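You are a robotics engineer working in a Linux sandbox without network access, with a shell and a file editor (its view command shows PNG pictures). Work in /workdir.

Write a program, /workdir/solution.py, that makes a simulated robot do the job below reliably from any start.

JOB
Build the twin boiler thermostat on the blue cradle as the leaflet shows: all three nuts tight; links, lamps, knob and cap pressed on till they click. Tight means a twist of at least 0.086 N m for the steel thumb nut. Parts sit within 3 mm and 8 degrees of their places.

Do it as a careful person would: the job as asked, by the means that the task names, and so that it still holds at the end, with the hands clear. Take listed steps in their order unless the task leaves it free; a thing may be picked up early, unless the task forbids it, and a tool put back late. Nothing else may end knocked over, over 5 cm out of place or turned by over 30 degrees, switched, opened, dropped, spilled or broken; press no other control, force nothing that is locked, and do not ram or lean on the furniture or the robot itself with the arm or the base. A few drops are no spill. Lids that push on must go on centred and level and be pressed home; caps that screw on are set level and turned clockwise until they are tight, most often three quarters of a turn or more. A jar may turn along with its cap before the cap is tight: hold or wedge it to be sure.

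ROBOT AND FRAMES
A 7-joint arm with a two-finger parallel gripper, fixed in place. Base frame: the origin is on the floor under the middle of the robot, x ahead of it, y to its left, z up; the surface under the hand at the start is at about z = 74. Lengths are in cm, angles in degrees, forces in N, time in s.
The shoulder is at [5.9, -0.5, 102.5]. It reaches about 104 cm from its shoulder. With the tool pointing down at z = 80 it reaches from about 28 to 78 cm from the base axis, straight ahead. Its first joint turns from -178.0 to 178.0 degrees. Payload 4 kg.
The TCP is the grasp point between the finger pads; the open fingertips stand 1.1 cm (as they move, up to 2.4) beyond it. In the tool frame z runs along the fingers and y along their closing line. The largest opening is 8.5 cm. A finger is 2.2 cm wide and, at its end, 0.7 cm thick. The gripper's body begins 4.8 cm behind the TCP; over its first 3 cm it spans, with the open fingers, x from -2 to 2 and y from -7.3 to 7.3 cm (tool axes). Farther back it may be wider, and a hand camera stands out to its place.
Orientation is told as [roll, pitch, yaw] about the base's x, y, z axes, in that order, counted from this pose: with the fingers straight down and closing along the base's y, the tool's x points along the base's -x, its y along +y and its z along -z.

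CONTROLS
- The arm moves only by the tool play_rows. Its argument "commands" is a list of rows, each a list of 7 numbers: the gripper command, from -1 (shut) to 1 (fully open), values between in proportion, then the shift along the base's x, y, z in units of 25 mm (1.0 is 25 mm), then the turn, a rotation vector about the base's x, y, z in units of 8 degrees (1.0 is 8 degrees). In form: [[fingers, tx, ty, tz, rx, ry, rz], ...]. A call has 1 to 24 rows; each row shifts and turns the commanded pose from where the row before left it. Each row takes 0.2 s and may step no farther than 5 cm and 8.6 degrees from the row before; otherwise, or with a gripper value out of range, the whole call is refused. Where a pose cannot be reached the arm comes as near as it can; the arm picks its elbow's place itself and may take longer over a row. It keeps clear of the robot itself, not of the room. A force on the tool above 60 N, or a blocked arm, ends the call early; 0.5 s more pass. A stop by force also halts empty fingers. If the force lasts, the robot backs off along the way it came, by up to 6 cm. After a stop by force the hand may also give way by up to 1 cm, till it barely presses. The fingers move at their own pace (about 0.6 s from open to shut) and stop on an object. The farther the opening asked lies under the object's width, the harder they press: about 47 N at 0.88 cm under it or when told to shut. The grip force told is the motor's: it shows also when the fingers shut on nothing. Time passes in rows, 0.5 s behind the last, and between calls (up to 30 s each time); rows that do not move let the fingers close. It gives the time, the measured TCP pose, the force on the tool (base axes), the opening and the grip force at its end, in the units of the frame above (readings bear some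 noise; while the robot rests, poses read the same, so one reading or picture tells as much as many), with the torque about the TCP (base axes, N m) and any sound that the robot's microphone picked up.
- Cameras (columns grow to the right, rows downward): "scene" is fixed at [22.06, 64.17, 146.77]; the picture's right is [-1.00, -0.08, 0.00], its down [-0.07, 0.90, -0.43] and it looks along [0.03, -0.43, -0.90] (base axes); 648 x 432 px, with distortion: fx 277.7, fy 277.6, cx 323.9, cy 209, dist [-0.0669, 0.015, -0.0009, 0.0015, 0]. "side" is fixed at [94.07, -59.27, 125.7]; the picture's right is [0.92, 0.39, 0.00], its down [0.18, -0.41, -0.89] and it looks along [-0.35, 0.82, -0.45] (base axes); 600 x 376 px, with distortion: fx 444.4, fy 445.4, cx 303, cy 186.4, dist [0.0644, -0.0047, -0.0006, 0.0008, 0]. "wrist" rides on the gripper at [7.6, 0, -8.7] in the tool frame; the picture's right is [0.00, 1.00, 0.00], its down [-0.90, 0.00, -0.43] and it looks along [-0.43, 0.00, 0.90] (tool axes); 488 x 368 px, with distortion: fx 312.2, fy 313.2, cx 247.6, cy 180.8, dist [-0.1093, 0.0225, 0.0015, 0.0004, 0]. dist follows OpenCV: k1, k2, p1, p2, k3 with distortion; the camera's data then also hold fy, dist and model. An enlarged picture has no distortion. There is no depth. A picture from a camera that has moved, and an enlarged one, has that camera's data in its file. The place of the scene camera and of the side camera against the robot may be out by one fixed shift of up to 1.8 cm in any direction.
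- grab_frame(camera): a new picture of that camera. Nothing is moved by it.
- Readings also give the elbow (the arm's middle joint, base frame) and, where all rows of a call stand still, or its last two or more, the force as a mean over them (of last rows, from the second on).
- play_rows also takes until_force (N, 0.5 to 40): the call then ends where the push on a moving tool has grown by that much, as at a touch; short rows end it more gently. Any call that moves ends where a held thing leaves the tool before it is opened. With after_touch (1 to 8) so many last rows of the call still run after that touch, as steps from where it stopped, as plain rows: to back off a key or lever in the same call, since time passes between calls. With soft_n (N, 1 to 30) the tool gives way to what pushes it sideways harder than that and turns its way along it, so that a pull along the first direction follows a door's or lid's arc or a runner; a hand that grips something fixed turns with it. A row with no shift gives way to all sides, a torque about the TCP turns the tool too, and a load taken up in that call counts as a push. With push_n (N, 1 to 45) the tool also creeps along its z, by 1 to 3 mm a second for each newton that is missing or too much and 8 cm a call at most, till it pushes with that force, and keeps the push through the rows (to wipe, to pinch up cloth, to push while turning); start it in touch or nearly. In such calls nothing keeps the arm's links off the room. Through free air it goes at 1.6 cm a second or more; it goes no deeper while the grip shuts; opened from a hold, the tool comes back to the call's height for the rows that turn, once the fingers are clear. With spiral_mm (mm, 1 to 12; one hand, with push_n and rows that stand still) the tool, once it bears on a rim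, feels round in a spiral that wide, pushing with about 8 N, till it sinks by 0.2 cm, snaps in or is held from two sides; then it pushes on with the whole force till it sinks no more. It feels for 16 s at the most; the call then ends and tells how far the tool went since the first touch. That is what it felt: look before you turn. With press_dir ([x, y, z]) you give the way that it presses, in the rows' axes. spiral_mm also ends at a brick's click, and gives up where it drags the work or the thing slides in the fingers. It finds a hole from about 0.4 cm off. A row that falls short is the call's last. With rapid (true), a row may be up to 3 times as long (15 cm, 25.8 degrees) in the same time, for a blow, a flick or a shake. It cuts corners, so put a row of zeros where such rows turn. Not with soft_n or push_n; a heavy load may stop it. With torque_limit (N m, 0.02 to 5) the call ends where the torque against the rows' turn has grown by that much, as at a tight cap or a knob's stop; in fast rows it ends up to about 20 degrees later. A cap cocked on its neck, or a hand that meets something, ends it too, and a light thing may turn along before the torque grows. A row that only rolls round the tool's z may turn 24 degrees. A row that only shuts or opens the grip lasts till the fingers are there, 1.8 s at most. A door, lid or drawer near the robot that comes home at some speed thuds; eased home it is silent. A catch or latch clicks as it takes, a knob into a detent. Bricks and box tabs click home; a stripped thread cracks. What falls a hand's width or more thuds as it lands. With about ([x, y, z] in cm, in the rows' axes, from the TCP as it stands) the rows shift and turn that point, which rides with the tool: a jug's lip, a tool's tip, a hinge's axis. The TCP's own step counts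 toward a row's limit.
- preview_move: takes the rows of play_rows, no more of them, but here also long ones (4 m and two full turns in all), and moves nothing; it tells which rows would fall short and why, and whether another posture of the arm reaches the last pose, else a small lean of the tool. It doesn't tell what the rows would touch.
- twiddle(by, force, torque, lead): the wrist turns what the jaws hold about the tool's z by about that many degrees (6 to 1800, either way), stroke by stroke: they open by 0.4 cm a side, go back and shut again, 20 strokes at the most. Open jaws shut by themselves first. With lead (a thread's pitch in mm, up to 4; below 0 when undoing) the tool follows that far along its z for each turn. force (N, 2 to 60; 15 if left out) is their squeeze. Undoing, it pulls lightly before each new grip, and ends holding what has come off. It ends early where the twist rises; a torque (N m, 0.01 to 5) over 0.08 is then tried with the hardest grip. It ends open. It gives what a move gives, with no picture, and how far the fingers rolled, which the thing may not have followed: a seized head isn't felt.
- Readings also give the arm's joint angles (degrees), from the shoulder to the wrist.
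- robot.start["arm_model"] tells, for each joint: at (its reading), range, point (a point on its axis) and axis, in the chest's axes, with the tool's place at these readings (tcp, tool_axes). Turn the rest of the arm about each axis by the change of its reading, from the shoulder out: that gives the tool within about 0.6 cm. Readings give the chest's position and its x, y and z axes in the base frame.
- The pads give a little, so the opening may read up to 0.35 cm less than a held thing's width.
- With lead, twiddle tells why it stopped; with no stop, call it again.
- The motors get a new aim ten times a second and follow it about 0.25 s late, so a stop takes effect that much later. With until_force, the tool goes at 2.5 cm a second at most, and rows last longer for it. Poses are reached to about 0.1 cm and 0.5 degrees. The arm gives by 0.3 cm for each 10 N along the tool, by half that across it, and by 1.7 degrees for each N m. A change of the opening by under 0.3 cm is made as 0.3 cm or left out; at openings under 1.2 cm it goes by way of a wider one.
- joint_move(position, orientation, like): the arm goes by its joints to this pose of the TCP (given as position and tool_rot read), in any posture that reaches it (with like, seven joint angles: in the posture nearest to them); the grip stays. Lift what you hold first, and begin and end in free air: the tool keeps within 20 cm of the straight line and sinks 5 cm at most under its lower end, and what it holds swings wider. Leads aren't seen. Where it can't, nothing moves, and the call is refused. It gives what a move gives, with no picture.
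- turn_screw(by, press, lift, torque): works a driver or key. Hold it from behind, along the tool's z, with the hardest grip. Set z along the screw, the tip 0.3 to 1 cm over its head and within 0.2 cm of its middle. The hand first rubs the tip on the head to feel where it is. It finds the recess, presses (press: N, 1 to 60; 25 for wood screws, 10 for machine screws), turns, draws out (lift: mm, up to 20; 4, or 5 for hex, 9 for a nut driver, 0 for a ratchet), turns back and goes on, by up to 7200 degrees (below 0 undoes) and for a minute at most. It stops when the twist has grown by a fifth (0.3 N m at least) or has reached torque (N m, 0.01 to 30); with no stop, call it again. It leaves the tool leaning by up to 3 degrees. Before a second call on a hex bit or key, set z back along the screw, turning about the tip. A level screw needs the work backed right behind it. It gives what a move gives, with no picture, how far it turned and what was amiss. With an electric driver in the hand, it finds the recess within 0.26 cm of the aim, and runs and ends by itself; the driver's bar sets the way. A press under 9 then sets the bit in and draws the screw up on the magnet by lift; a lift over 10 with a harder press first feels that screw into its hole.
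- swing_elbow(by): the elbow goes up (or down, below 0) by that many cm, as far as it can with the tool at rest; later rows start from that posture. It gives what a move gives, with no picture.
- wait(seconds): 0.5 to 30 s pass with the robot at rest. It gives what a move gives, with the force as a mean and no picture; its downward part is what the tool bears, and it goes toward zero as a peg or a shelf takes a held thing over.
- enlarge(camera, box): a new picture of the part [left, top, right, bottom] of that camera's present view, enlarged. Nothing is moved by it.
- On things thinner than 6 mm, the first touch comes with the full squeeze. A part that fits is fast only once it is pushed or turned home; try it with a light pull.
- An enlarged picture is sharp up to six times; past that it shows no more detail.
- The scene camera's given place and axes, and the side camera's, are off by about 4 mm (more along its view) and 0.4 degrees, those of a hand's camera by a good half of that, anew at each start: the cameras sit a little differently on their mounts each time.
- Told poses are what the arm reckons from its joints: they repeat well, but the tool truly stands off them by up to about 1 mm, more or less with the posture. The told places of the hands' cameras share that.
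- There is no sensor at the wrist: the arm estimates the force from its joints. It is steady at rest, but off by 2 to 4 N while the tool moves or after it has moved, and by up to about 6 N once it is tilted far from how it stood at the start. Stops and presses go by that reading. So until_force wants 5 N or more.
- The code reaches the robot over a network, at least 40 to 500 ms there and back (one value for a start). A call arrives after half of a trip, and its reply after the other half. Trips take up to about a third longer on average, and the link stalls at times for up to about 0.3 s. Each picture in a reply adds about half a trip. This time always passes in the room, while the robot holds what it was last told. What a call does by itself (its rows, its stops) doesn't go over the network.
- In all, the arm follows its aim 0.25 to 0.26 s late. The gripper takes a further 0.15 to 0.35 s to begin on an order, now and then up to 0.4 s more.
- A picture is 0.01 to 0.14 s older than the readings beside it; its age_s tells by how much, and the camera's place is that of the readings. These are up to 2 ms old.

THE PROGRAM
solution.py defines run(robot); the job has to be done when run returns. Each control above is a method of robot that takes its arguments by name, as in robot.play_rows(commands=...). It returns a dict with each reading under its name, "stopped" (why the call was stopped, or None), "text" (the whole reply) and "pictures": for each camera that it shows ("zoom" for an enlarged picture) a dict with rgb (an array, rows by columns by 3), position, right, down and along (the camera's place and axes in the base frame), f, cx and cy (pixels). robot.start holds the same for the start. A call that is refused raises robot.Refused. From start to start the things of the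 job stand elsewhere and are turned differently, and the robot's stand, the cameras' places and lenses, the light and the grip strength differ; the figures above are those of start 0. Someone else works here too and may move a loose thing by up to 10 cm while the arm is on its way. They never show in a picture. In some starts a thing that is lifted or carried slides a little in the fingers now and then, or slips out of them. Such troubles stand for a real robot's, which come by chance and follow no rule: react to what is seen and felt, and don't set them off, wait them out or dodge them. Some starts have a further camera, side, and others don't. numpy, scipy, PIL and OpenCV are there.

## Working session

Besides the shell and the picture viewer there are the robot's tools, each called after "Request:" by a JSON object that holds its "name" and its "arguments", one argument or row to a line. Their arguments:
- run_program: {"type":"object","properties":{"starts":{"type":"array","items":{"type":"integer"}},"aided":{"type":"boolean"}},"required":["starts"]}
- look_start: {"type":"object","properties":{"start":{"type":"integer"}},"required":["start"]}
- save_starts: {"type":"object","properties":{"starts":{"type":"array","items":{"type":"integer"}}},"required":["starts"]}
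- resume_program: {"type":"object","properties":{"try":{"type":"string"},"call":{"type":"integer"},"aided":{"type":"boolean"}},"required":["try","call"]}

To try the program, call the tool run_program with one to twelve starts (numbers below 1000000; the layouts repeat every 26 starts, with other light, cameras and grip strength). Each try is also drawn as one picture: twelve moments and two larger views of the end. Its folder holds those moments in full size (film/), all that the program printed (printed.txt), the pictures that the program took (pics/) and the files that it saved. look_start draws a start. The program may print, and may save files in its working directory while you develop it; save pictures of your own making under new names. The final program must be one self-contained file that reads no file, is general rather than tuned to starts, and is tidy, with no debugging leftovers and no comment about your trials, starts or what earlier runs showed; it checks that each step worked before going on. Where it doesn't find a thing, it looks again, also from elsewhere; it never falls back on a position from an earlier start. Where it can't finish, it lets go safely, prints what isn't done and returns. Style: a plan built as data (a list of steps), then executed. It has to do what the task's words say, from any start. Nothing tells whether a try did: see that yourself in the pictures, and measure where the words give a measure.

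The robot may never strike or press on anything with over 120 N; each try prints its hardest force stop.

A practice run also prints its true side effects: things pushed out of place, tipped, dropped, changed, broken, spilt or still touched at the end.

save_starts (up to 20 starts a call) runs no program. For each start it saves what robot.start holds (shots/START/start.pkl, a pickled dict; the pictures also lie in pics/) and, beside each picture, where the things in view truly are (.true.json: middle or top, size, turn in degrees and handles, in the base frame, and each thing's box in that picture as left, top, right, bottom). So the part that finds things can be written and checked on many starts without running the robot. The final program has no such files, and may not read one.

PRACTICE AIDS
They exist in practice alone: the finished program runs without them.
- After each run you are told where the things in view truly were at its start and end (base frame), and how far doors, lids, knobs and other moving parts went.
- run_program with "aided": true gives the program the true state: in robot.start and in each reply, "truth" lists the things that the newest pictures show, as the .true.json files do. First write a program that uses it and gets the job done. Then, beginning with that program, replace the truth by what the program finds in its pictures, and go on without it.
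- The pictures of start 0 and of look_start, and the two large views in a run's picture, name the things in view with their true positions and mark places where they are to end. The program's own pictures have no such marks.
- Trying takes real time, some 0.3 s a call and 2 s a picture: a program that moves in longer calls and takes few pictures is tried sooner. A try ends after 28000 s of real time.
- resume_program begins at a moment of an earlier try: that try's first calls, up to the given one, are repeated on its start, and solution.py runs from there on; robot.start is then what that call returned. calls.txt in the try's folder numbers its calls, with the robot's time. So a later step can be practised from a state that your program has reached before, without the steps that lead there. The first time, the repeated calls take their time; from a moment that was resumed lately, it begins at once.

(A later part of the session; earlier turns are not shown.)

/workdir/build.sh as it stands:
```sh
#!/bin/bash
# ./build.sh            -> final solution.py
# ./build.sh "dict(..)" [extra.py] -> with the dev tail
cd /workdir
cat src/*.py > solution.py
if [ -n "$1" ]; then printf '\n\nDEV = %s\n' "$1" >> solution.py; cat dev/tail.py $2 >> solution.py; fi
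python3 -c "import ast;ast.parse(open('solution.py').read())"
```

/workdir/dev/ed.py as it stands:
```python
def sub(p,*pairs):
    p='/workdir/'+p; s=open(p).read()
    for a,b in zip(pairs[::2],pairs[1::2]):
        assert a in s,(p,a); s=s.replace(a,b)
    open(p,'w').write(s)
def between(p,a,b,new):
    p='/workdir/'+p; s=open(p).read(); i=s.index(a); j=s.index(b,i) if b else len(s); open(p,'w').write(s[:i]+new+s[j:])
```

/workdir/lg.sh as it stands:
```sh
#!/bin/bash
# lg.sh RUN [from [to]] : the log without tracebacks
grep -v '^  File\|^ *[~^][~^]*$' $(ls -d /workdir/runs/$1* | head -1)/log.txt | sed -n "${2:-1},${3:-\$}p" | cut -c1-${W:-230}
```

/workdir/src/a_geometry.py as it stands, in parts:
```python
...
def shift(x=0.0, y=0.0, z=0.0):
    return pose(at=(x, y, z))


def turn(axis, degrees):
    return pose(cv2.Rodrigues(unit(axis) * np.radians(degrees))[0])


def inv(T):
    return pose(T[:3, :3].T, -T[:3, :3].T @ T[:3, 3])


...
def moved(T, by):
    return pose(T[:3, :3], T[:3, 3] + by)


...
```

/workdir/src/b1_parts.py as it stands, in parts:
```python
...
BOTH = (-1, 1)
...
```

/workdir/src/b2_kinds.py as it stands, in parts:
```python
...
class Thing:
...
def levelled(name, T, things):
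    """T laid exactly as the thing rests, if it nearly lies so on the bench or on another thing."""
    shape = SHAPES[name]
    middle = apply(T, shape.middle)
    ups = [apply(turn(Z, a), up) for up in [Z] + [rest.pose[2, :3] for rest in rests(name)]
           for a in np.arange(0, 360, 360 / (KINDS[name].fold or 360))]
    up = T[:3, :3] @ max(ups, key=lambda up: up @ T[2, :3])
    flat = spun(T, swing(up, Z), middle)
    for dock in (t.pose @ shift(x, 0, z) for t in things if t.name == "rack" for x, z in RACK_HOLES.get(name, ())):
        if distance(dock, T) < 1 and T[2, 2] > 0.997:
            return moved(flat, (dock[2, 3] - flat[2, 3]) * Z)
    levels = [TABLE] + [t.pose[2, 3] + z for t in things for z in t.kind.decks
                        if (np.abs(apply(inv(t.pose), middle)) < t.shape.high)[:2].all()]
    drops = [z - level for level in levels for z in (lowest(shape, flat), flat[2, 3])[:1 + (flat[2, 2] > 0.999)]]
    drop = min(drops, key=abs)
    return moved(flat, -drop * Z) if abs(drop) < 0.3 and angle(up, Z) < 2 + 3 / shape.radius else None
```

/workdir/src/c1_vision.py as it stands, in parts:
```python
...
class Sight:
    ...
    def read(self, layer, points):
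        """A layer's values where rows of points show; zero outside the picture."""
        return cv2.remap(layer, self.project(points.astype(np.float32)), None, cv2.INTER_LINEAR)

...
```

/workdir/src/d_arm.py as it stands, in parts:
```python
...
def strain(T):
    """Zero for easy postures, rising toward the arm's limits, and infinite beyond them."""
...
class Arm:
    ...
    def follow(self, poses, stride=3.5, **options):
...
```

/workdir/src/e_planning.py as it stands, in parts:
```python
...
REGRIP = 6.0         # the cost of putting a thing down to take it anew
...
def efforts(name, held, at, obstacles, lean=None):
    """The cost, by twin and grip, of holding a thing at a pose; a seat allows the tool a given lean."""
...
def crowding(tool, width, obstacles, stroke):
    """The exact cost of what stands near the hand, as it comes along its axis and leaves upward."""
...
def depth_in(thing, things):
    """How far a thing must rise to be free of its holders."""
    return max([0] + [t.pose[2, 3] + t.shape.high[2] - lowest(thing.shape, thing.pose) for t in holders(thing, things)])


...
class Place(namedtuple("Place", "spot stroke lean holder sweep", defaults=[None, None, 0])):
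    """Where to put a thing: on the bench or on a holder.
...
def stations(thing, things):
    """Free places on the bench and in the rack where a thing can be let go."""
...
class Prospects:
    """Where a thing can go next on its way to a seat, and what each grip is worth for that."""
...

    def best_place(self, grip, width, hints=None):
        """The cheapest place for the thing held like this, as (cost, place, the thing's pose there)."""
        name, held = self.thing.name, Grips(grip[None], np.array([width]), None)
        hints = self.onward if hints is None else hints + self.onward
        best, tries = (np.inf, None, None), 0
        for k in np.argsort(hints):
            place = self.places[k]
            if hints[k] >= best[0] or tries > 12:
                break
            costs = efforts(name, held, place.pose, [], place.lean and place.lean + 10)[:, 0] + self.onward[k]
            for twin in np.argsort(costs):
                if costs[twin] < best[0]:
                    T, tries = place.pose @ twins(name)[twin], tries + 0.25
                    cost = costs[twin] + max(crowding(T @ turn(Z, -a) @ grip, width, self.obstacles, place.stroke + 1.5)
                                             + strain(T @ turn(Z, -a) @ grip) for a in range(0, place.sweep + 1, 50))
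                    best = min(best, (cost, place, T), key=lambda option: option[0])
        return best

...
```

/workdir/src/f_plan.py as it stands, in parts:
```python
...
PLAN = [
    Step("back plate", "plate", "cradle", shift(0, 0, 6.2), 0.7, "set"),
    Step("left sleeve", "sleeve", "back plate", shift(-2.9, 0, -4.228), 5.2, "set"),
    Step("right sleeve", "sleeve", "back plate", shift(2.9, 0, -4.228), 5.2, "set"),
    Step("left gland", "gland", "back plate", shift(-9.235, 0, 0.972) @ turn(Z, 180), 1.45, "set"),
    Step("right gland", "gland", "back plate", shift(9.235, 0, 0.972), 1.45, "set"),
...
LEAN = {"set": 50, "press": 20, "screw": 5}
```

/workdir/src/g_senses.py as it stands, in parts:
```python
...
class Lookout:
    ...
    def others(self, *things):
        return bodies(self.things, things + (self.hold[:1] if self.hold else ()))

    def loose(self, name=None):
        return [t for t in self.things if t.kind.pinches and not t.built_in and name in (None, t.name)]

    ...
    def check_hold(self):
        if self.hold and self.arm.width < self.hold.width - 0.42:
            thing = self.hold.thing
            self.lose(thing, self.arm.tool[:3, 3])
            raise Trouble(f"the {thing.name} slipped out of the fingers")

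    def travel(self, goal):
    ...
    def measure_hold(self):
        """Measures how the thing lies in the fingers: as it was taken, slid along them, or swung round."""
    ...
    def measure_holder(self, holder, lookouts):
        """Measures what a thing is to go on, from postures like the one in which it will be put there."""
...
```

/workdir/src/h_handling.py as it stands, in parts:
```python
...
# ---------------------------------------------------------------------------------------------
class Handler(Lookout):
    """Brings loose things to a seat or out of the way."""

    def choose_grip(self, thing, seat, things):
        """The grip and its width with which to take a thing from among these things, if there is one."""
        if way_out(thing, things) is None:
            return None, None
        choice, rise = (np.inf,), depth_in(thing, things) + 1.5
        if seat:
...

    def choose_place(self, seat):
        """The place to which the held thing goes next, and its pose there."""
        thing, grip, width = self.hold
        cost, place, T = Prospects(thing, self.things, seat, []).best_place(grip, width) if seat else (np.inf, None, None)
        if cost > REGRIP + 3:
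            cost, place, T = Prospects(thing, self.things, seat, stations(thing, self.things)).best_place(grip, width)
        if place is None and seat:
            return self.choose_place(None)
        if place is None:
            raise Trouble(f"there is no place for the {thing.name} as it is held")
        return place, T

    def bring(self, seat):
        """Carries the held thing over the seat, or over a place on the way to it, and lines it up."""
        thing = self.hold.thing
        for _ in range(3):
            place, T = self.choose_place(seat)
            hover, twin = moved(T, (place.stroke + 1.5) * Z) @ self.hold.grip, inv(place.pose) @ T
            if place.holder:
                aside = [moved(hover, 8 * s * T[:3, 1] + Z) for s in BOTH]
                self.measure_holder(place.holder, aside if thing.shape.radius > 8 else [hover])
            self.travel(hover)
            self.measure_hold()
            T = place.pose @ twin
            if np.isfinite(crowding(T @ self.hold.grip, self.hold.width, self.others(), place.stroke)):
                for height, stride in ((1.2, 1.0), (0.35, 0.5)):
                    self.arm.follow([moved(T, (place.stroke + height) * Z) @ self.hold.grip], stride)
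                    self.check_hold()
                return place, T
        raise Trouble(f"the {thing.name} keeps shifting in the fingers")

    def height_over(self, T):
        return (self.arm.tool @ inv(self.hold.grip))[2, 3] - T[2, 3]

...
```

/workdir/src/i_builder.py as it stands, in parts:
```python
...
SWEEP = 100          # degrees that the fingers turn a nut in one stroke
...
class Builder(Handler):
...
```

```bash
cd /workdir; cat dev/tail.py; cat dev/ed.py
```

```text
# ===== DEV ONLY =====
import pickle, time, sys, traceback
np.set_printoptions(precision=2, suppress=True, linewidth=200)
LOG = open('log.txt', 'w', buffering=1); T0 = time.time(); STATE = dict(calls=0, pic=0, depth=0)
def log(*a): print(' ' * STATE['depth'] + ' '.join(str(x) for x in a), file=LOG)
def rel(A, B): D = inv(A) @ B; return np.r_[D[:3, 3], turn_between(np.eye(4), D)]
class Spy:
    def __init__(s, r): s.r, s.start, s.Refused = r, r.start, r.Refused
    def __getattr__(s, k):
        def f(**a):
            r = getattr(s.r, k)(**a); STATE['calls'] += 1
            if k != 'enlarge':
                o = {x: y for x, y in a.items() if x != 'commands'}
                extra = [l for l in r['text'].split('\n') if l.split(':')[0] not in ('t', 'position', 'tool_rot', 'wrist_force', 'moment', 'width', 'grip_force', 'joint angles', 'elbow', 'chest position', 'chest axes', 'mean force') and not l.startswith('joints allow')]
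                log('#%d' % STATE['calls'], k[:4], len(a.get('commands', ())), o or '', 't%.0f' % r['t'], r['position'], 'F', r['wrist_force'], 'M', r['moment'], 'w', r['width'], r['grip_force'], 'j3 %.0f' % r['joint angles'][2], ' '.join(extra).replace('the force on the tool changed by as much as was asked', 'TOUCH').replace("; the commanded pose now lies on the row's line, as far along as the tool got", '')[:500])
            return r
        return f
def _wrap(cls, name):
    f = getattr(cls, name)
    def g(self, *a, **k):
        if name not in ('lower', 'inspect'): log('>', name, *[getattr(x, 'label', None) or x.name for x in a if hasattr(x, 'name') or hasattr(x, 'label')], '(%.0fs)' % (time.time() - T0)); STATE['depth'] += 1
        try: r = f(self, *a, **k)
        except Trouble as e: log('!', name, e); raise
        finally: STATE['depth'] -= 1
        if isinstance(r, (float, bool, np.floating, np.bool_)): log('=', name, round(float(r), 2))
        return r
    setattr(cls, name, g)
for _c in (Lookout, Handler, Builder):
    for _n in list(vars(_c)):
        if _n in ('survey', 'look_round', 'examine', 'make_room', 'rake', 'take', 'bring', 'lower', 'set', 'press', 'screw', 'press_with_tips', 'do', 'inspect', 'withdraw', 'carry'): _wrap(_c, _n)
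_fit, _find = fit_pose, find
def fit_pose(shape, T, sights, leeway, others=(), start=None):
    r = _fit(shape, T, sights, leeway, others, start)
    name = next((k for k, v in SHAPES.items() if v is shape), None)
    for s in sights if not STATE.get('quiet') and name and len(sights) <= 2 and STATE['b'].built and not STATE.get('stock') else ():
        STATE['pic'] += 1
        im = (255 * (s.rgb[..., ::-1] / 255.) ** (1 / 1.4)).astype(np.uint8).copy()
        for u, v in outline(shape, r.pose, s, others).pixels.round().astype(int): im[v, u:u + 2] = (255, 255, 0)
        cv2.putText(im, '%d %s q%.2f s%.2f' % (STATE['pic'], name, r.quality, r.support), (3, 14), 0, .5, (0, 255, 255))
        cv2.imwrite('f%03d.jpg' % STATE['pic'], im)
        if DEV.get('keep'): pickle.dump(dict(name=name, T=T, pose=r.pose, rgb=s.rgb, f=s.f, cx=s.centre[0], cy=s.centre[1], camera=s.camera, tool=s.cover[0][1], width=STATE['b'].arm.width, cast=STATE['b'].eye.cast, leeway=tuple(leeway), others=[(next(k for k, v in SHAPES.items() if v is a), b) for a, b in others]), open('f%03d.pkl' % STATE['pic'], 'wb'))
        m = apply(T, shape.middle)
        log('f%03d' % STATE['pic'], name, 'q%.2f s%.2f v%.2f' % (r.quality, r.support, r.shown), np.r_[(apply(r.pose, shape.middle) - m) @ leeway.axes, turn_between(T, r.pose) @ leeway.axes])
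    return r
def find(name, sights, things, *a, **k):
    STATE['quiet'] = True
    try: M = _find(name, sights, things, *a, **k)
    finally: STATE['quiet'] = False
    log('find', name, a[:1], [round(f.quality, 2) for f in M[:3]], *((apply(M[0].pose, SHAPES[name].middle), M[0].pose[2, :3]) if M else ()))
    return M
def save(b, tag):
    pickle.dump(dict(calls=STATE['calls'], things=[dict(vars(t), kind=None, shape=None) for t in b.things], built={k: b.things.index(t) for k, t in b.built.items()}, aim=b.arm.aim, opening=b.arm.opening,
                     eye={k: v for k, v in vars(b.eye).items() if k != 'arm'}, reply={k: v for k, v in b.arm.reply.items() if k != 'pictures'}), open('state_%s.pkl' % tag, 'wb'))
    log('STATE', tag, 'call', STATE['calls'])
_stock = Lookout.take_stock
def take_stock(self, sights):
    STATE['stock'] = True; before = list(self.things)
    if DEV.get('keep') and self.things: pickle.dump(dict(sights=[dict(rgb=s.rgb, f=s.f, cx=s.centre[0], cy=s.centre[1], camera=s.camera, tool=s.cover[0][1], width=8.5, cast=self.eye.cast) for s in sights], things=[(t.name, t.pose, t.built_in) for t in self.things]), open('stock%03d.pkl' % STATE['calls'], 'wb'))
    _stock(self, sights); STATE['stock'] = False
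    log('stock: dropped', [t.name for t in before if t not in self.things], 'missing', [k for k, v in KINDS.items() if sum(t.name == k for t in self.things) < v.count])
Lookout.take_stock = take_stock
_do, _init, _run = Builder.do, Builder.__init__, run
class Stop(BaseException): pass
def do(self, step, *a):
    k = PLAN.index(step)
    if k < DEV.get('first', 0) or k not in DEV.get('only', range(99)): return
    if STATE.get('saved') != k and not self.hold and self.built: save(self, k); STATE['saved'] = k
    if k >= DEV.get('stop', 99): raise Stop()
    return _do(self, step, *a)
def init(self, robot):
    STATE['b'] = self
    if 'state' in DEV:
        S = pickle.load(open(DEV['state'], 'rb')); robot.start = dict(S['reply'], pictures={'wrist': S['eye']['lens']}); STATE['calls'] = S['calls']
    _init(self, robot)
    if 'state' in DEV:
        vars(self.eye).update(S['eye']); self.arm.aim, self.arm.opening = S['aim'], S['opening']
        for d in S['things']:
            t = Thing(d['name'], d['pose']); vars(t).update({k: v for k, v in d.items() if v is not None}); self.things.append(t)
        self.built = {k: self.things[i] for k, i in S['built'].items()}
Builder.do, Builder.__init__ = do, init
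def run(robot):
    try: _run(Spy(robot))
    except Stop: pass
    except Exception: log(traceback.format_exc()); print(traceback.format_exc()[-400:])
    if 'extra' in globals(): extra(STATE['b'])
    print('real %.0f s, calls %d' % (time.time() - T0, STATE['calls']))
def sub(p,*pairs):
    p='/workdir/'+p; s=open(p).read()
    for a,b in zip(pairs[::2],pairs[1::2]):
        assert a in s,(p,a); s=s.replace(a,b)
    open(p,'w').write(s)
def between(p,a,b,new):
    p='/workdir/'+p; s=open(p).read(); i=s.index(a); j=s.index(b,i) if b else len(s); open(p,'w').write(s[:i]+new+s[j:])
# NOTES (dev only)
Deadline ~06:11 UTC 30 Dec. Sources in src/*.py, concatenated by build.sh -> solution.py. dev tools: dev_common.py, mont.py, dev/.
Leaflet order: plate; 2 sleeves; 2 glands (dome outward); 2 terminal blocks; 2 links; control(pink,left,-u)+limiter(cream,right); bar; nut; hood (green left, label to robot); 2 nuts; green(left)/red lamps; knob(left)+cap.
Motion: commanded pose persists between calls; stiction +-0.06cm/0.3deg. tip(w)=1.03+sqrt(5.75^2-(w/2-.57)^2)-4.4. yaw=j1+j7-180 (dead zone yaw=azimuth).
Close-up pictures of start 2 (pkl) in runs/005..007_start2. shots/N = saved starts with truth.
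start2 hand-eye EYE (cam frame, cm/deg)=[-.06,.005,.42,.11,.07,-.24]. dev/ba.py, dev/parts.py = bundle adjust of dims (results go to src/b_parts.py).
enlarge reply has NO arm readings. run_program output costs ~1.4k tokens per start: ALWAYS try one start before a batch.
```

Request:
{"name": "run_program", "arguments": {
  "starts": [2]
}}

```text
start 2: the program ran to its end; ended at 147 s after 74 calls; force stops 0; side effects: tw pocket0 is still touched; picture: runs/020_start2/film.png
truly, at the start (base frame, cm): back plate middle [18.1, 42.8, 77.7], turned -3.0 degrees; brass immersion sleeve middle [7.2, 71.6, 77.0], turned 71.0 degrees; brass immersion sleeve middle [33.6, 20.7, 77.0], turned -66.0 degrees; control thermostat middle [46.4, 40.2, 75.7], turned 80.0 degrees; safety limiter middle [44.5, 48.3, 76.1], turned -164.0 degrees; clamp bar middle [4.2, 53.8, 74.4], turned 149.0 degrees; terminal block middle [51.7, 20.4, 75.7], turned -45.0 degrees; cable gland middle [59.2, 12.9, 75.4], turned -45.0 degrees; terminal block middle [55.2, 16.9, 75.7], turned -45.0 degrees; cable gland middle [63.1, 9.0, 75.4], turned -45.0 degrees; housing hood middle [65.5, 21.0, 76.8], turned -45.0 degrees; link plug middle [47.1, 15.8, 75.1], turned -45.0 degrees; link plug middle [50.6, 12.3, 75.1], turned -45.0 degrees; steel thumb nut middle [44.8, 11.4, 74.9], turned -45.0 degrees; steel thumb nut middle [48.7, 7.6, 74.9], turned -45.0 degrees; steel thumb nut middle [52.6, 3.7, 74.9], turned -45.0 degrees
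truly, at the end (base frame, cm): back plate middle [41.7, 34.7, 83.9], turned -45.0 degrees; brass immersion sleeve middle [7.1, 71.5, 97.6], turned 71.0 degrees; brass immersion sleeve middle [39.7, 36.8, 79.0], turned -45.0 degrees; control thermostat middle [46.4, 40.2, 75.7], turned 80.0 degrees; safety limiter middle [44.5, 48.3, 76.1], turned -164.0 degrees; clamp bar middle [4.2, 53.8, 74.4], turned 149.0 degrees; terminal block middle [51.7, 20.4, 75.7], turned -45.0 degrees; cable gland middle [59.2, 12.9, 75.4], turned -45.0 degrees; terminal block middle [55.2, 16.9, 75.7], turned -45.0 degrees; cable gland middle [63.1, 9.0, 75.4], turned -45.0 degrees; housing hood middle [65.5, 21.0, 76.8], turned -45.0 degrees; link plug middle [47.1, 15.8, 75.1], turned -45.0 degrees; link plug middle [50.6, 12.3, 75.1], turned -45.0 degrees; steel thumb nut middle [44.8, 11.4, 74.9], turned -45.0 degrees; steel thumb nut middle [48.7, 7.6, 74.9], turned -45.0 degrees; steel thumb nut middle [52.6, 3.7, 74.9], turned -45.0 degrees
right sleeve: there is no place for the sleeve as it is held
right sleeve: there is no place for the sleeve as it is held
right sleeve: there is no place for the sleeve as it is held
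right sleeve: there is no place for the sleeve as it is held
right sleeve: there is no place for the sleeve as it is held
right sleeve: there is no place for the sleeve as it is held
right sleeve: there is no place for the sleeve as it is held
right sleeve: there is no place for the sleeve as it is held
Not done: right sleeve, left gland, right gland, left terminal block, right terminal block, left link, right link, control thermostat, safety limiter, clamp bar, middle nut, hood, left nut, right nut, green lamp, red lamp, knob, reset cap
there is no place for the sleeve as it is held
real 146 s, calls 74
```

```bash
cd /workdir; W=200 ./lg.sh 020 | tail -n +18 | head -90
```

```text
  find limiter (False,) [0.64, 0.63, 0.52] [44.29 48.19 76.04] [-0.02  1.    0.05]
  find bar (False,) [0.88, 0.83, 0.13] [ 4.04 53.73 74.27] [ 0.   -0.01  1.  ]
  find sleeve (False,) [0.77, 0.77, 0.37] [33.51 20.83 77.25] [-0.    0.01  1.  ]
  find sleeve (False,) [0.77, 0.45, 0.37] [ 7.01 71.52 77.07] [-0. -0.  1.]
  find knob (False,) [0.68, 0.68, 0.68] [55.86  7.92 75.35] [0. 0. 1.]
  find link (False,) [0.64, 0.6, 0.58] [46.92 15.93 75.13] [0.   0.01 1.  ]
  find link (False,) [0.58, 0.57] [50.42 12.49 75.32] [0. 0. 1.]
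  find terminal (False,) [0.56, 0.56, 0.55] [51.51 20.52 75.74] [ 0. -0.  1.]
  find terminal (False,) [0.56, 0.55, 0.45] [55.01 16.96 75.7 ] [-0. -0.  1.]
  find gland (False,) [0.55, 0.53, 0.34] [59.03 12.96 75.24] [ 0. -0.  1.]
  find gland (False,) [0.53, 0.37, 0.34] [62.91  9.09 75.27] [ 0. -0.  1.]
  find green lamp (False,) [0.57, 0.48, 0.47] [16.24 68.4  80.48] [-0. -0.  1.]
  find red lamp (False,) [0.62, 0.54, 0.53] [19.12 65.58 80.36] [0. 0. 1.]
  find cap (False,) [0.49, 0.21, 0.19] [59.27  1.45 75.28] [-0.  0.  1.]
  find nut (False,) [0.73, 0.73, 0.69] [44.69 11.56 74.92] [-0.  0.  1.]
  find nut (False,) [0.73, 0.69, 0.16] [48.53  7.66 74.8 ] [-0.  0.  1.]
  find nut (False,) [0.69, 0.27, 0.16] [52.42  3.76 74.86] [-0.   -0.01  1.  ]
  stock: dropped [] missing []
 > carry plate (50s)
  > take plate (50s)
   #30 play 24  t64 [41.69, 40.18, 89.38] F [0.5, 0.5, -0.4] M [-0.2, 0.07, -0.01] w 6.84 0.1 j3 -17 
   #31 play 10  t67 [17.91, 42.67, 81.31] F [-0.3, 1.5, -0.7] M [-0.2, 0.06, 0.15] w 6.81 0.0 j3 -15 
   f001 plate q0.83 s0.81 v0.84 [-0.    0.09 -0.05 -0.05  0.11 -0.02]
   f002 plate q0.83 s0.80 v0.84 [ 0.01 -0.   -0.02 -0.    0.    0.  ]
   #33 play 1  t69 [17.89, 42.77, 78.67] F [-0.9, 1.5, 0.0] M [-0.31, -0.02, 0.2] w 6.81 0.1 j3 -14 
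   #34 play 5 {'until_force': 9} t70 [17.91, 42.72, 76.3] F [0.0, -0.8, 0.9] M [0.18, 0.12, 0.12] w 6.81 0.0 j3 -12 
   #35 play 2  t72 [17.92, 42.7, 76.33] F [0.6, -0.5, 1.7] M [0.2, 0.41, 0.08] w 5.8 50.1 j3 -12 
   #36 play 4  t74 [17.93, 42.72, 77.8] F [0.5, -0.4, -3.2] M [0.13, 0.17, 0.09] w 5.8 50.0 j3 -14 
  > bring (72s)
   #37 play 12  t77 [35.89, 29.02, 85.79] F [-1.4, 0.3, -2.2] M [-0.03, -0.05, 0.2] w 5.8 50.8 j3 -4 
   #39 play 8  t80 [47.18, 40.32, 85.76] F [-0.7, -1.2, -2.4] M [0.09, -0.12, 0.0] w 5.8 50.4 j3 -6 
   f003 cradle q0.73 s0.56 v0.41 [ 0.03  0.05  0.01  0.01 -0.01 -0.17]
   f004 cradle q0.73 s0.56 v0.41 [ 0.03  0.05  0.01  0.01 -0.01 -0.17]
   #41 play 5  t82 [41.56, 34.62, 84.74] F [0.4, 1.6, -1.5] M [-0.22, 0.06, 0.08] w 5.8 50.4 j3 -6 
   f005 plate q0.83 s0.85 v0.66 [ 0.03 -0.01 -0.07  0.07 -0.02  0.04]
   f006 plate q0.83 s0.85 v0.66 [ 0.03 -0.01 -0.08  0.08 -0.02  0.03]
   #43 play 1  t84 [41.56, 34.73, 84.48] F [0.9, 0.4, -1.1] M [-0.13, 0.09, 0.07] w 5.8 50.7 j3 -5 
   #44 play 2  t85 [41.58, 34.75, 83.53] F [0.6, 1.0, -2.3] M [-0.34, 0.09, 0.13] w 5.8 50.0 j3 -5 
 > set back plate (85s)
  #45 play 11 {'until_force': 7} t88 [41.58, 34.75, 82.5] F [0.4, -0.1, -2.6] M [-0.03, 0.11, 0.19] w 5.8 50.3 j3 -5 stopped in row 11: TOUCH
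 = lower 0.01
 #46 play 2  t90 [41.58, 34.76, 82.51] F [0.3, 0.2, -0.4] M [-0.08, 0.11, 0.16] w 6.53 0.0 j3 -5 
 #47 play 4  t91 [41.57, 34.8, 87.51] F [0.3, 1.0, -1.7] M [-0.22, 0.0, -0.04] w 6.53 0.2 j3 -5 
 f007 plate q0.79 s0.73 v0.84 [ 0.01  0.05 -0.03 -0.16  0.05 -0.2 ]
= inspect -0.03
STATE 1 call 48
> do left sleeve (91s)
> carry sleeve (91s)
> take sleeve (91s)
 #49 play 24  t99 [33.92, 21.41, 91.98] F [1.1, 1.4, -0.9] M [-0.12, 0.23, 0.1] w 2.73 0.0 j3 -44 
 #50 play 3  t100 [33.48, 20.86, 86.85] F [-0.1, 1.4, 0.3] M [-0.18, 0.05, 0.07] w 2.73 0.0 j3 -41 
 f008 sleeve q0.88 s0.85 v0.94 [ 0.03 -0.26 -0.07 -0.26  0.06 11.09]
 f009 sleeve q0.86 s0.81 v0.94 [-0.01  0.04 -0.02 -0.    0.    0.32]
 #52 play 2  t102 [33.58, 20.61, 84.34] F [0.6, 1.0, -0.2] M [-0.12, 0.19, 0.13] w 2.73 0.0 j3 -41 
 #53 play 6 {'until_force': 9} t104 [33.57, 20.61, 81.75] F [0.7, 0.9, 1.0] M [-0.12, 0.19, 0.05] w 2.73 0.0 j3 -38 
 #54 play 2  t105 [33.57, 20.6, 81.76] F [0.9, 0.9, 1.1] M [-0.12, 0.19, 0.04] w 1.72 47.2 j3 -38 
 #55 play 4  t107 [33.49, 20.6, 83.3] F [0.4, 0.4, -2.4] M [0.03, 0.07, -0.07] w 1.72 48.1 j3 -40 
> bring (102s)
 #56 play 10  t110 [39.57, 36.77, 90.4] F [0.9, 1.5, 0.0] M [-0.32, 0.19, 0.0] w 1.72 47.4 j3 -48 
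 f010 plate q0.81 s0.80 v0.56 [ 0.08 -0.05 -0.01  0.    0.01 -0.07]
 f011 sleeve q0.70 s0.68 v0.94 [-0.05 -0.02 -0.01  0.06  0.13  0.04]
 f012 sleeve q0.71 s0.70 v0.94 [-0.08 -0.02  0.03  0.11  0.16  0.03]
 #59 play 1  t112 [39.62, 36.79, 90.13] F [1.1, 0.3, -0.3] M [-0.05, 0.19, 0.02] w 1.72 47.6 j3 -47 
 #60 play 2  t114 [39.62, 36.77, 89.28] F [1.0, -0.4, -0.8] M [0.05, 0.12, 0.13] w 1.72 47.3 j3 -47 
> set left sleeve (110s)
#61 play 7 {'until_force': 7} t116 [39.62, 36.78, 88.25] F [-0.5, 0.0, 1.0] M [0.05, -0.1, 0.09] w 1.72 47.3 j3 -46 
#62 play 9 {'until_force': 7} t118 [39.59, 36.74, 84.0] F [-0.2, 0.7, -0.3] M [-0.15, 0.03, 0.15] w 1.72 47.2 j3 -44 
#63 play 6 {'until_force': 7} t120 [39.62, 36.78, 83.74] F [0.4, 0.8, 0.9] M [-0.15, 0.18, 0.18] w 1.72 47.4 j3 -44 stopped in row 6: TOUCH
= lower -0.0
#64 play 2  t122 [39.63, 36.78, 83.74] F [0.6, 0.9, 0.7] M [-0.15, 0.16, 0.16] w 2.44 0.0 j3 -44 
#65 play 4  t123 [39.67, 36.78, 88.75] F [1.0, 0.4, -1.3] M [-0.14, 0.08, 0.03] w 2.44 0.0 j3 -46 
f013 sleeve q0.84 s0.82 v0.48 [-0.02  0.03 -0.   -0.11  0.44 -0.09]
= inspect -0.0
STATE 2 call 66
> do right sleeve (122s)
> carry sleeve (122s)
> take sleeve (122s)
#67 play 24  t130 [6.22, 67.75, 91.93] F [0.2, 0.5, -2.4] M [0.0, -0.05, 0.0] w 2.73 0.2 j3 -24 
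#68 play 3  t132 [6.23, 69.65, 86.68] F [0.9, 1.1, -3.0] M [0.02, 0.11, 0.02] w 2.73 0.0 j3 -22 
f014 sleeve q0.85 s0.82 v0.93 [ 0.   -0.07 -0.32  0.15  0.15  3.51]
#70 play 1  t133 [6.57, 70.38, 84.17] F [0.0, 1.9, -1.1] M [-0.14, 0.09, -0.03] w 2.76 0.2 j3 -23 
#71 play 6 {'until_force': 9} t135 [6.92, 70.72, 81.38] F [1.4, 1.6, 0.0] M [-0.2, 0.24, 0.15] w 2.73 0.0 j3 -22 
#72 play 2  t137 [6.89, 70.83, 81.35] F [0.2, 0.1, -0.3] M [-0.02, 0.12, 0.02] w 1.72 46.4 j3 -22 
#73 play 4  t138 [6.92, 70.81, 82.84] F [-0.2, 1.3, -3.7] M [-0.08, -0.01, -0.15] w 1.72 46.3 j3 -22 
> bring (132s)
! bring there is no place for the sleeve as it is held
! carry there is no place for the sleeve as it is held
! do there is no place for the sleeve as it is held
> do right sleeve (133s)
> carry sleeve (133s)
```

```bash
cd /workdir; cat dev/lib.py | head -40; cat > dev/off.py <<'EOF'
"""Offline: load a state into a Builder without robot."""
import sys, pickle, glob, types, numpy as np
np.set_printoptions(precision=2, suppress=True, linewidth=200)
src = ''.join(open(f).read() for f in sorted(glob.glob('/workdir/src/*.py')))
exec(compile(src, 'src', 'exec'))
def load(run, k):
    S = pickle.load(open(glob.glob('/workdir/runs/%s*/state_%s.pkl' % (run, k))[0], 'rb'))
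    robot = types.SimpleNamespace(start=dict(S['reply'], pictures={'wrist': S['eye']['lens']}), Refused=RuntimeError)
    b = Builder(robot); vars(b.eye).update(S['eye']); b.arm.aim, b.arm.opening = S['aim'], S['opening']
    for d in S['things']:
        t = Thing(d['name'], d['pose']); vars(t).update({k: v for k, v in d.items() if v is not None}); b.things.append(t)
    b.built = {k: b.things[i] for k, i in S['built'].items()}
    return b
def seat_of(b, k):
    s = PLAN[k]; return Place(s.seat, s.stroke, LEAN[s.finish], b.built[s.holder], SWEEP * (s.finish == 'screw'))
EOF
cat > t.py <<'EOF'
exec(open('dev/off.py').read())
b = load('020', 2); seat = seat_of(b, 2); th = b.loose('sleeve')[0]
print(th.pose)
g, w = b.choose_grip(th, seat, b.things); print(g, w)
for dz in (0, .05, .1, -.05, -.1):
  for dx in (0, .05, -.05):
    G = g @ shift(dx, 0, dz)
    print(dx, dz, Prospects(th, b.things, seat, []).best_place(G, w)[0], end=' | ')
  print()
st = stations(th, b.things); print(len(st), [bool(p.holder) for p in st])
P = Prospects(th, b.things, None, st); print(P.onward, P.best_place(g, w)[0])
EOF
python3 t.py
```

```text
import sys,glob,pickle,json,time,os
sys.path.insert(0,'/workdir')
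from dev_common import load,montage,proj,rectify
for _f in sorted(glob.glob('/workdir/src/*.py')): exec(compile(open(_f).read(),_f,'exec'))
np.set_printoptions(precision=2,suppress=True,linewidth=170)
def place(x,y,z,yaw): return shift(x,y,z)@turn(Z,yaw)
def overlay(s,things,gain=1.3,scale=1,others=True):
    im=(255*(s.rgb[...,::-1]/255.)**(1/gain)).astype(np.uint8).copy()
    if scale!=1: im=cv2.resize(im,None,fx=scale,fy=scale,interpolation=cv2.INTER_CUBIC)
    for k,(sh,T) in enumerate(things):
        if not s.shows(apply(T,sh.points)).any(): continue
        o=outline(sh,T,s,things[:k]+things[k+1:] if others else [],700)
        for u,v in np.round((o.pixels+.5)*scale-.5).astype(int): im[v,u:u+2]=(255,255,0)
    return im
def truth(n):
    th={}
    for f in glob.glob(f'/workdir/shots/{n%26}/pics/*.true.json'):
        for t in json.load(open(f))['things']: th[t['name'],tuple(t['centre'])]=t
    return list(th.values())
NAMES={'back plate':'plate','brass immersion sleeve':'sleeve','control thermostat':'control','safety limiter':'limiter','clamp bar':'bar','terminal block':'terminal','cable gland':'gland','housing hood':'hood','link plug':'link','steel thumb nut':'nut','setting knob':'knob'}
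SURVEYS={0:'009_start0',3:'010_start3',**{n:f'011_start{n}' for n in (5,8,9,12,14,17,22,23)}}
def survey(n,tags=('wide',)):
    D=[p for p in load(f'/workdir/runs/{SURVEYS[n]}/survey.pkl') if p['tag'] in tags]
    cast=colour_cast(np.concatenate([p['rgb'] for p in D]))
    E=camera_error([(p,p['tool']) for p in load(f'/workdir/runs/{SURVEYS[n]}/survey.pkl') if p['tag']=='wide'][:4])
    return [Sight(p,camera_pose(p)@E,[(hand_shape(8.5,True,False),p['tool'])],cast) for p in D]
def refs(n): return [Thing(*a) for a in pickle.load(open('/workdir/dev/ref.pkl','rb'))[n]]
[[ 0.61  0.79  0.    7.01]
 [-0.79  0.61  0.   71.52]
 [ 0.   -0.    1.   74.  ]
 [ 0.    0.    0.    1.  ]]
[[-0.48  0.87 -0.13  0.3 ]
 [ 0.84  0.5   0.22 -0.52]
 [ 0.26  0.   -0.97  7.86]
 [ 0.    0.    0.    1.  ]] 1.72
0 0 0.8225894849620428 | 0.05 0 0.7837664764247503 | -0.05 0 0.8614121358714666 | 
0 0.05 0.967478124412116 | 0.05 0.05 0.9286554735026922 | -0.05 0.05 1.0063011329494085 | 
0 0.1 1.112367121490058 | 0.05 0.1 1.0735441129527654 | -0.05 0.1 1.1511901300273504 | 
0 -0.05 0.6777004878841009 | 0.05 -0.05 0.6388774793468084 | -0.05 -0.05 0.7165234964213933 | 
0 -0.1 0.532811490806159 | 0.05 -0.1 0.49398883989673514 | -0.05 -0.1 0.6341267507396307 | 
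30 [False, False, False, False, False, False, False, False, False, False, False, False, False, False, False, False, False, False, False, False, False, False, False, False, False, False, False, False, True, True]
[1.5 1.5 1.5 1.5 1.5 1.5 1.5 1.5 1.5 1.5 1.5 1.5 1.5 1.5 1.5 1.5 1.5 1.5 1.5 1.5 1.5 1.5 1.5 1.5 1.5 1.5 1.5 1.5 0.  0. ] 0.662713565826391
```

```bash
cd /workdir; cat > t.py <<'EOF'
exec(open('dev/ed.py').read())
sub('src/b2_kinds.py', 'if abs(drop) < 0.3 and', 'if abs(drop) < 0.5 and')
sub('src/e_planning.py',
'''    def best_place(self, grip, width, hints=None):
        """The cheapest place for the thing held like this, as (cost, place, the thing's pose there)."""
''', '''    def best_place(self, grip, width, hints=None, drop=0.0):
        """The cheapest place for the thing held like this, as (cost, place, the thing's pose there).

        The thing may be let go as far above its place as the drop allows.
        """
''',
'''            costs = efforts(name, held, place.pose, [], place.lean and place.lean + 10)[:, 0] + self.onward[k]
''', '''            costs = efforts(name, held, shift(z=drop) @ place.pose, [], place.lean and place.lean + 10)[:, 0] + self.onward[k]
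''',
'''                    cost = costs[twin] + max(crowding(T @ turn(Z, -a) @ grip, width, self.obstacles, place.stroke + 1.5)
                                             + strain(T @ turn(Z, -a) @ grip) for a in range(0, place.sweep + 1, 50))
''', '''                    tools = [shift(z=drop) @ T @ turn(Z, -a) @ grip for a in range(0, place.sweep + 1, 50)]
                    cost = costs[twin] + max(crowding(tool, width, self.obstacles, place.stroke + 1.5) + strain(tool)
                                             for tool in tools)
''')
between('src/h_handling.py', '    def choose_place(', '    def height_over(', '''    def choose_place(self, seat):
        """The place to which the held thing goes next, and its pose there: at worst, back where it was."""
        thing, grip, width = self.hold
        if seat:
            cost, place, T = Prospects(thing, self.things, seat, []).best_place(grip, width, drop=DROP)
            if cost < REGRIP + 3:
                return place, T
        for goal in [seat] * bool(seat) + [None]:
            _, place, T = Prospects(thing, self.things, goal, stations(thing, self.things)).best_place(grip, width, drop=DROP)
            if place:
                return place, T
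        return Place(thing.pose, depth_in(thing, self.things)), thing.pose

    def bring(self, seat):
        """Carries the held thing over the seat, or over a place on the way to it, and lines it up."""
        thing = self.hold.thing
        for _ in range(3):
            place, T = self.choose_place(seat)
            hover, twin = moved(T, (place.stroke + 1.5) * Z) @ self.hold.grip, inv(place.pose) @ T
            if place.holder:
                aside = [moved(hover, 8 * s * T[:3, 1] + Z) for s in BOTH]
                self.measure_holder(place.holder, aside if thing.shape.radius > 8 else [hover])
            self.travel(hover)
            self.measure_hold()
            T = place.pose @ twin
            if np.isfinite(crowding(moved(T, DROP * Z) @ self.hold.grip, self.hold.width, self.others(), place.stroke)):
                break
        for height, stride in ((1.2, 1.0), (0.35, 0.5)):
            self.arm.follow([moved(T, (place.stroke + height) * Z) @ self.hold.grip], stride)
            self.check_hold()
        return place, T

''')
sub('src/h_handling.py', '''class Handler(Lookout):''', '''DROP = 0.25          # how far above its place a thing may be let go


class Handler(Lookout):''')
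sub('dev/tail.py', "'F', r['wrist_force']", "'e', (STATE['b'].arm.aim[:3, 3] - r['position']), 'F', r['wrist_force']", ", 'M', r['moment'],", ",")
EOF
python3 t.py; ./build.sh "dict(keep=1)"
```

```text
(no output)
```

Request:
{"name": "run_program", "arguments": {
  "starts": [2,6]
}}

```text
start 2: the program ran to its end; ended at 445 s after 226 calls; force stops 0; side effects: tw control is still touched; picture: runs/021_start2/film.png
truly, at the start (base frame, cm): back plate middle [18.1, 42.8, 77.7], turned -3.0 degrees; brass immersion sleeve middle [7.2, 71.6, 77.0], turned 71.0 degrees; brass immersion sleeve middle [33.6, 20.7, 77.0], turned -66.0 degrees; control thermostat middle [46.4, 40.2, 75.7], turned 80.0 degrees; safety limiter middle [44.5, 48.3, 76.1], turned -164.0 degrees; clamp bar middle [4.2, 53.8, 74.4], turned 149.0 degrees; terminal block middle [51.7, 20.4, 75.7], turned -45.0 degrees; cable gland middle [59.2, 12.9, 75.4], turned -45.0 degrees; terminal block middle [55.2, 16.9, 75.7], turned -45.0 degrees; cable gland middle [63.1, 9.0, 75.4], turned -45.0 degrees; housing hood middle [65.5, 21.0, 76.8], turned -45.0 degrees; link plug middle [47.1, 15.8, 75.1], turned -45.0 degrees; link plug middle [50.6, 12.3, 75.1], turned -45.0 degrees; steel thumb nut middle [44.8, 11.4, 74.9], turned -45.0 degrees; steel thumb nut middle [48.7, 7.6, 74.9], turned -45.0 degrees; steel thumb nut middle [52.6, 3.7, 74.9], turned -45.0 degrees
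truly, at the end (base frame, cm): back plate middle [41.8, 34.7, 83.9], turned -45.0 degrees; brass immersion sleeve middle [43.9, 32.6, 79.0], turned 75.0 degrees; brass immersion sleeve middle [39.7, 36.8, 79.0], turned 15.0 degrees; control thermostat middle [28.8, 55.7, 86.0], turned 45.0 degrees; safety limiter middle [45.1, 48.1, 76.1], turned -126.0 degrees; clamp bar middle [4.2, 53.8, 74.4], turned 149.0 degrees; terminal block middle [36.5, 40.0, 82.5], turned -45.0 degrees; cable gland middle [34.8, 41.7, 82.2], turned 135.0 degrees; terminal block middle [47.1, 29.4, 82.5], turned 135.0 degrees; cable gland middle [48.8, 27.7, 82.2], turned -45.0 degrees; housing hood middle [65.5, 21.0, 76.8], turned -45.0 degrees; link plug middle [36.5, 40.0, 83.8], turned -46.0 degrees; link plug middle [47.1, 29.4, 83.8], turned -45.0 degrees; steel thumb nut middle [44.8, 11.4, 74.9], turned -45.0 degrees; steel thumb nut middle [48.7, 7.6, 74.9], turned -45.0 degrees; steel thumb nut middle [52.6, 3.7, 74.9], turned -45.0 degrees
left gland: the gland slipped out of the fingers
 self.lower(T, stroke)
  File "solution.py", line 1927, in g
    try: r = f(self, *a, **k)
             ~^^^^^^^^^^^^^^^
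  File "solution.py", line 1723, in lower
    for height, stride in [(stroke - 0.7, 0.15), (0.3, 0.5)] * (stroke > 2) + [(-0.6, 0.15)]:
                          ~~~~~~~~~~~~~~~~~~~~~~~~~~~~~~~~~~~^~~~~~~~~~~~~~
TypeError: can't multiply sequence by non-int of type 'numpy.bool'

real 505 s, calls 226

start 6: the program ran to its end; ended at 527 s after 353 calls; force stops 0; side effects: none; picture: runs/021_start6/film.png
truly, at the start (base frame, cm): back plate middle [24.0, 37.5, 77.7], turned 154.0 degrees; brass immersion sleeve middle [37.7, 22.7, 77.0], turned 114.0 degrees; brass immersion sleeve middle [16.7, 53.7, 77.0], turned -160.0 degrees; control thermostat middle [59.5, 33.4, 75.7], turned -88.0 degrees; safety limiter middle [28.5, 21.6, 76.1], turned 8.0 degrees; clamp bar middle [37.0, 63.9, 74.4], turned -103.0 degrees; terminal block middle [65.1, 4.8, 75.7], turned -51.0 degrees; cable gland middle [71.9, -3.5, 75.4], turned -51.0 degrees; terminal block middle [68.3, 0.9, 75.7], turned -51.0 degrees; cable gland middle [75.4, -7.7, 75.4], turned -51.0 degrees; housing hood middle [85.7, 10.3, 76.8], turned -154.0 degrees; link plug middle [60.1, 0.7, 75.1], turned -51.0 degrees; link plug middle [63.3, -3.2, 75.1], turned -51.0 degrees; steel thumb nut middle [57.4, -3.4, 74.9], turned -51.0 degrees; steel thumb nut middle [60.9, -7.7, 74.9], turned -51.0 degrees; steel thumb nut middle [64.4, -12.0, 74.9], turned -51.0 degrees
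truly, at the end (base frame, cm): back plate middle [52.4, 24.0, 83.9], turned 135.0 degrees; brass immersion sleeve middle [50.3, 26.1, 79.0], turned -164.0 degrees; brass immersion sleeve middle [54.5, 22.0, 79.0], turned -99.0 degrees; control thermostat middle [59.5, 33.4, 75.7], turned -88.0 degrees; safety limiter middle [28.5, 21.6, 76.1], turned 8.0 degrees; clamp bar middle [37.0, 63.9, 74.4], turned -103.0 degrees; terminal block middle [65.1, 4.8, 75.7], turned -51.0 degrees; cable gland middle [48.1, 10.1, 75.3], turned 12.0 degrees; terminal block middle [68.3, 0.9, 75.7], turned -51.0 degrees; cable gland middle [29.7, 42.0, 75.3], turned -41.0 degrees; housing hood middle [85.7, 10.3, 76.8], turned -154.0 degrees; link plug middle [60.1, 0.7, 75.1], turned -51.0 degrees; link plug middle [63.3, -3.2, 75.1], turned -51.0 degrees; steel thumb nut middle [57.4, -3.4, 74.9], turned -51.0 degrees; steel thumb nut middle [60.9, -7.7, 74.9], turned -51.0 degrees; steel thumb nut middle [64.4, -12.0, 74.9], turned -51.0 degrees
back plate: the plate slipped out of the fingers
left gland: the gland slipped out of the fingers
left gland: the gland does not sit in its place
left gland: the fingers did not close on the gland as they should
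left gland: the gland is not where it was
left gland: the gland is not to be seen
left gland: the gland is not to be seen
left gland: the gland could not be turned the right way
left gland: the gland could not be turned the right way
Not done: left gland, right gland, left terminal block, right terminal block, left link, right link, control thermostat, safety limiter, clamp bar, middle nut, hood, left nut, right nut, green lamp, red lamp, knob, reset cap
real 528 s, calls 353
```

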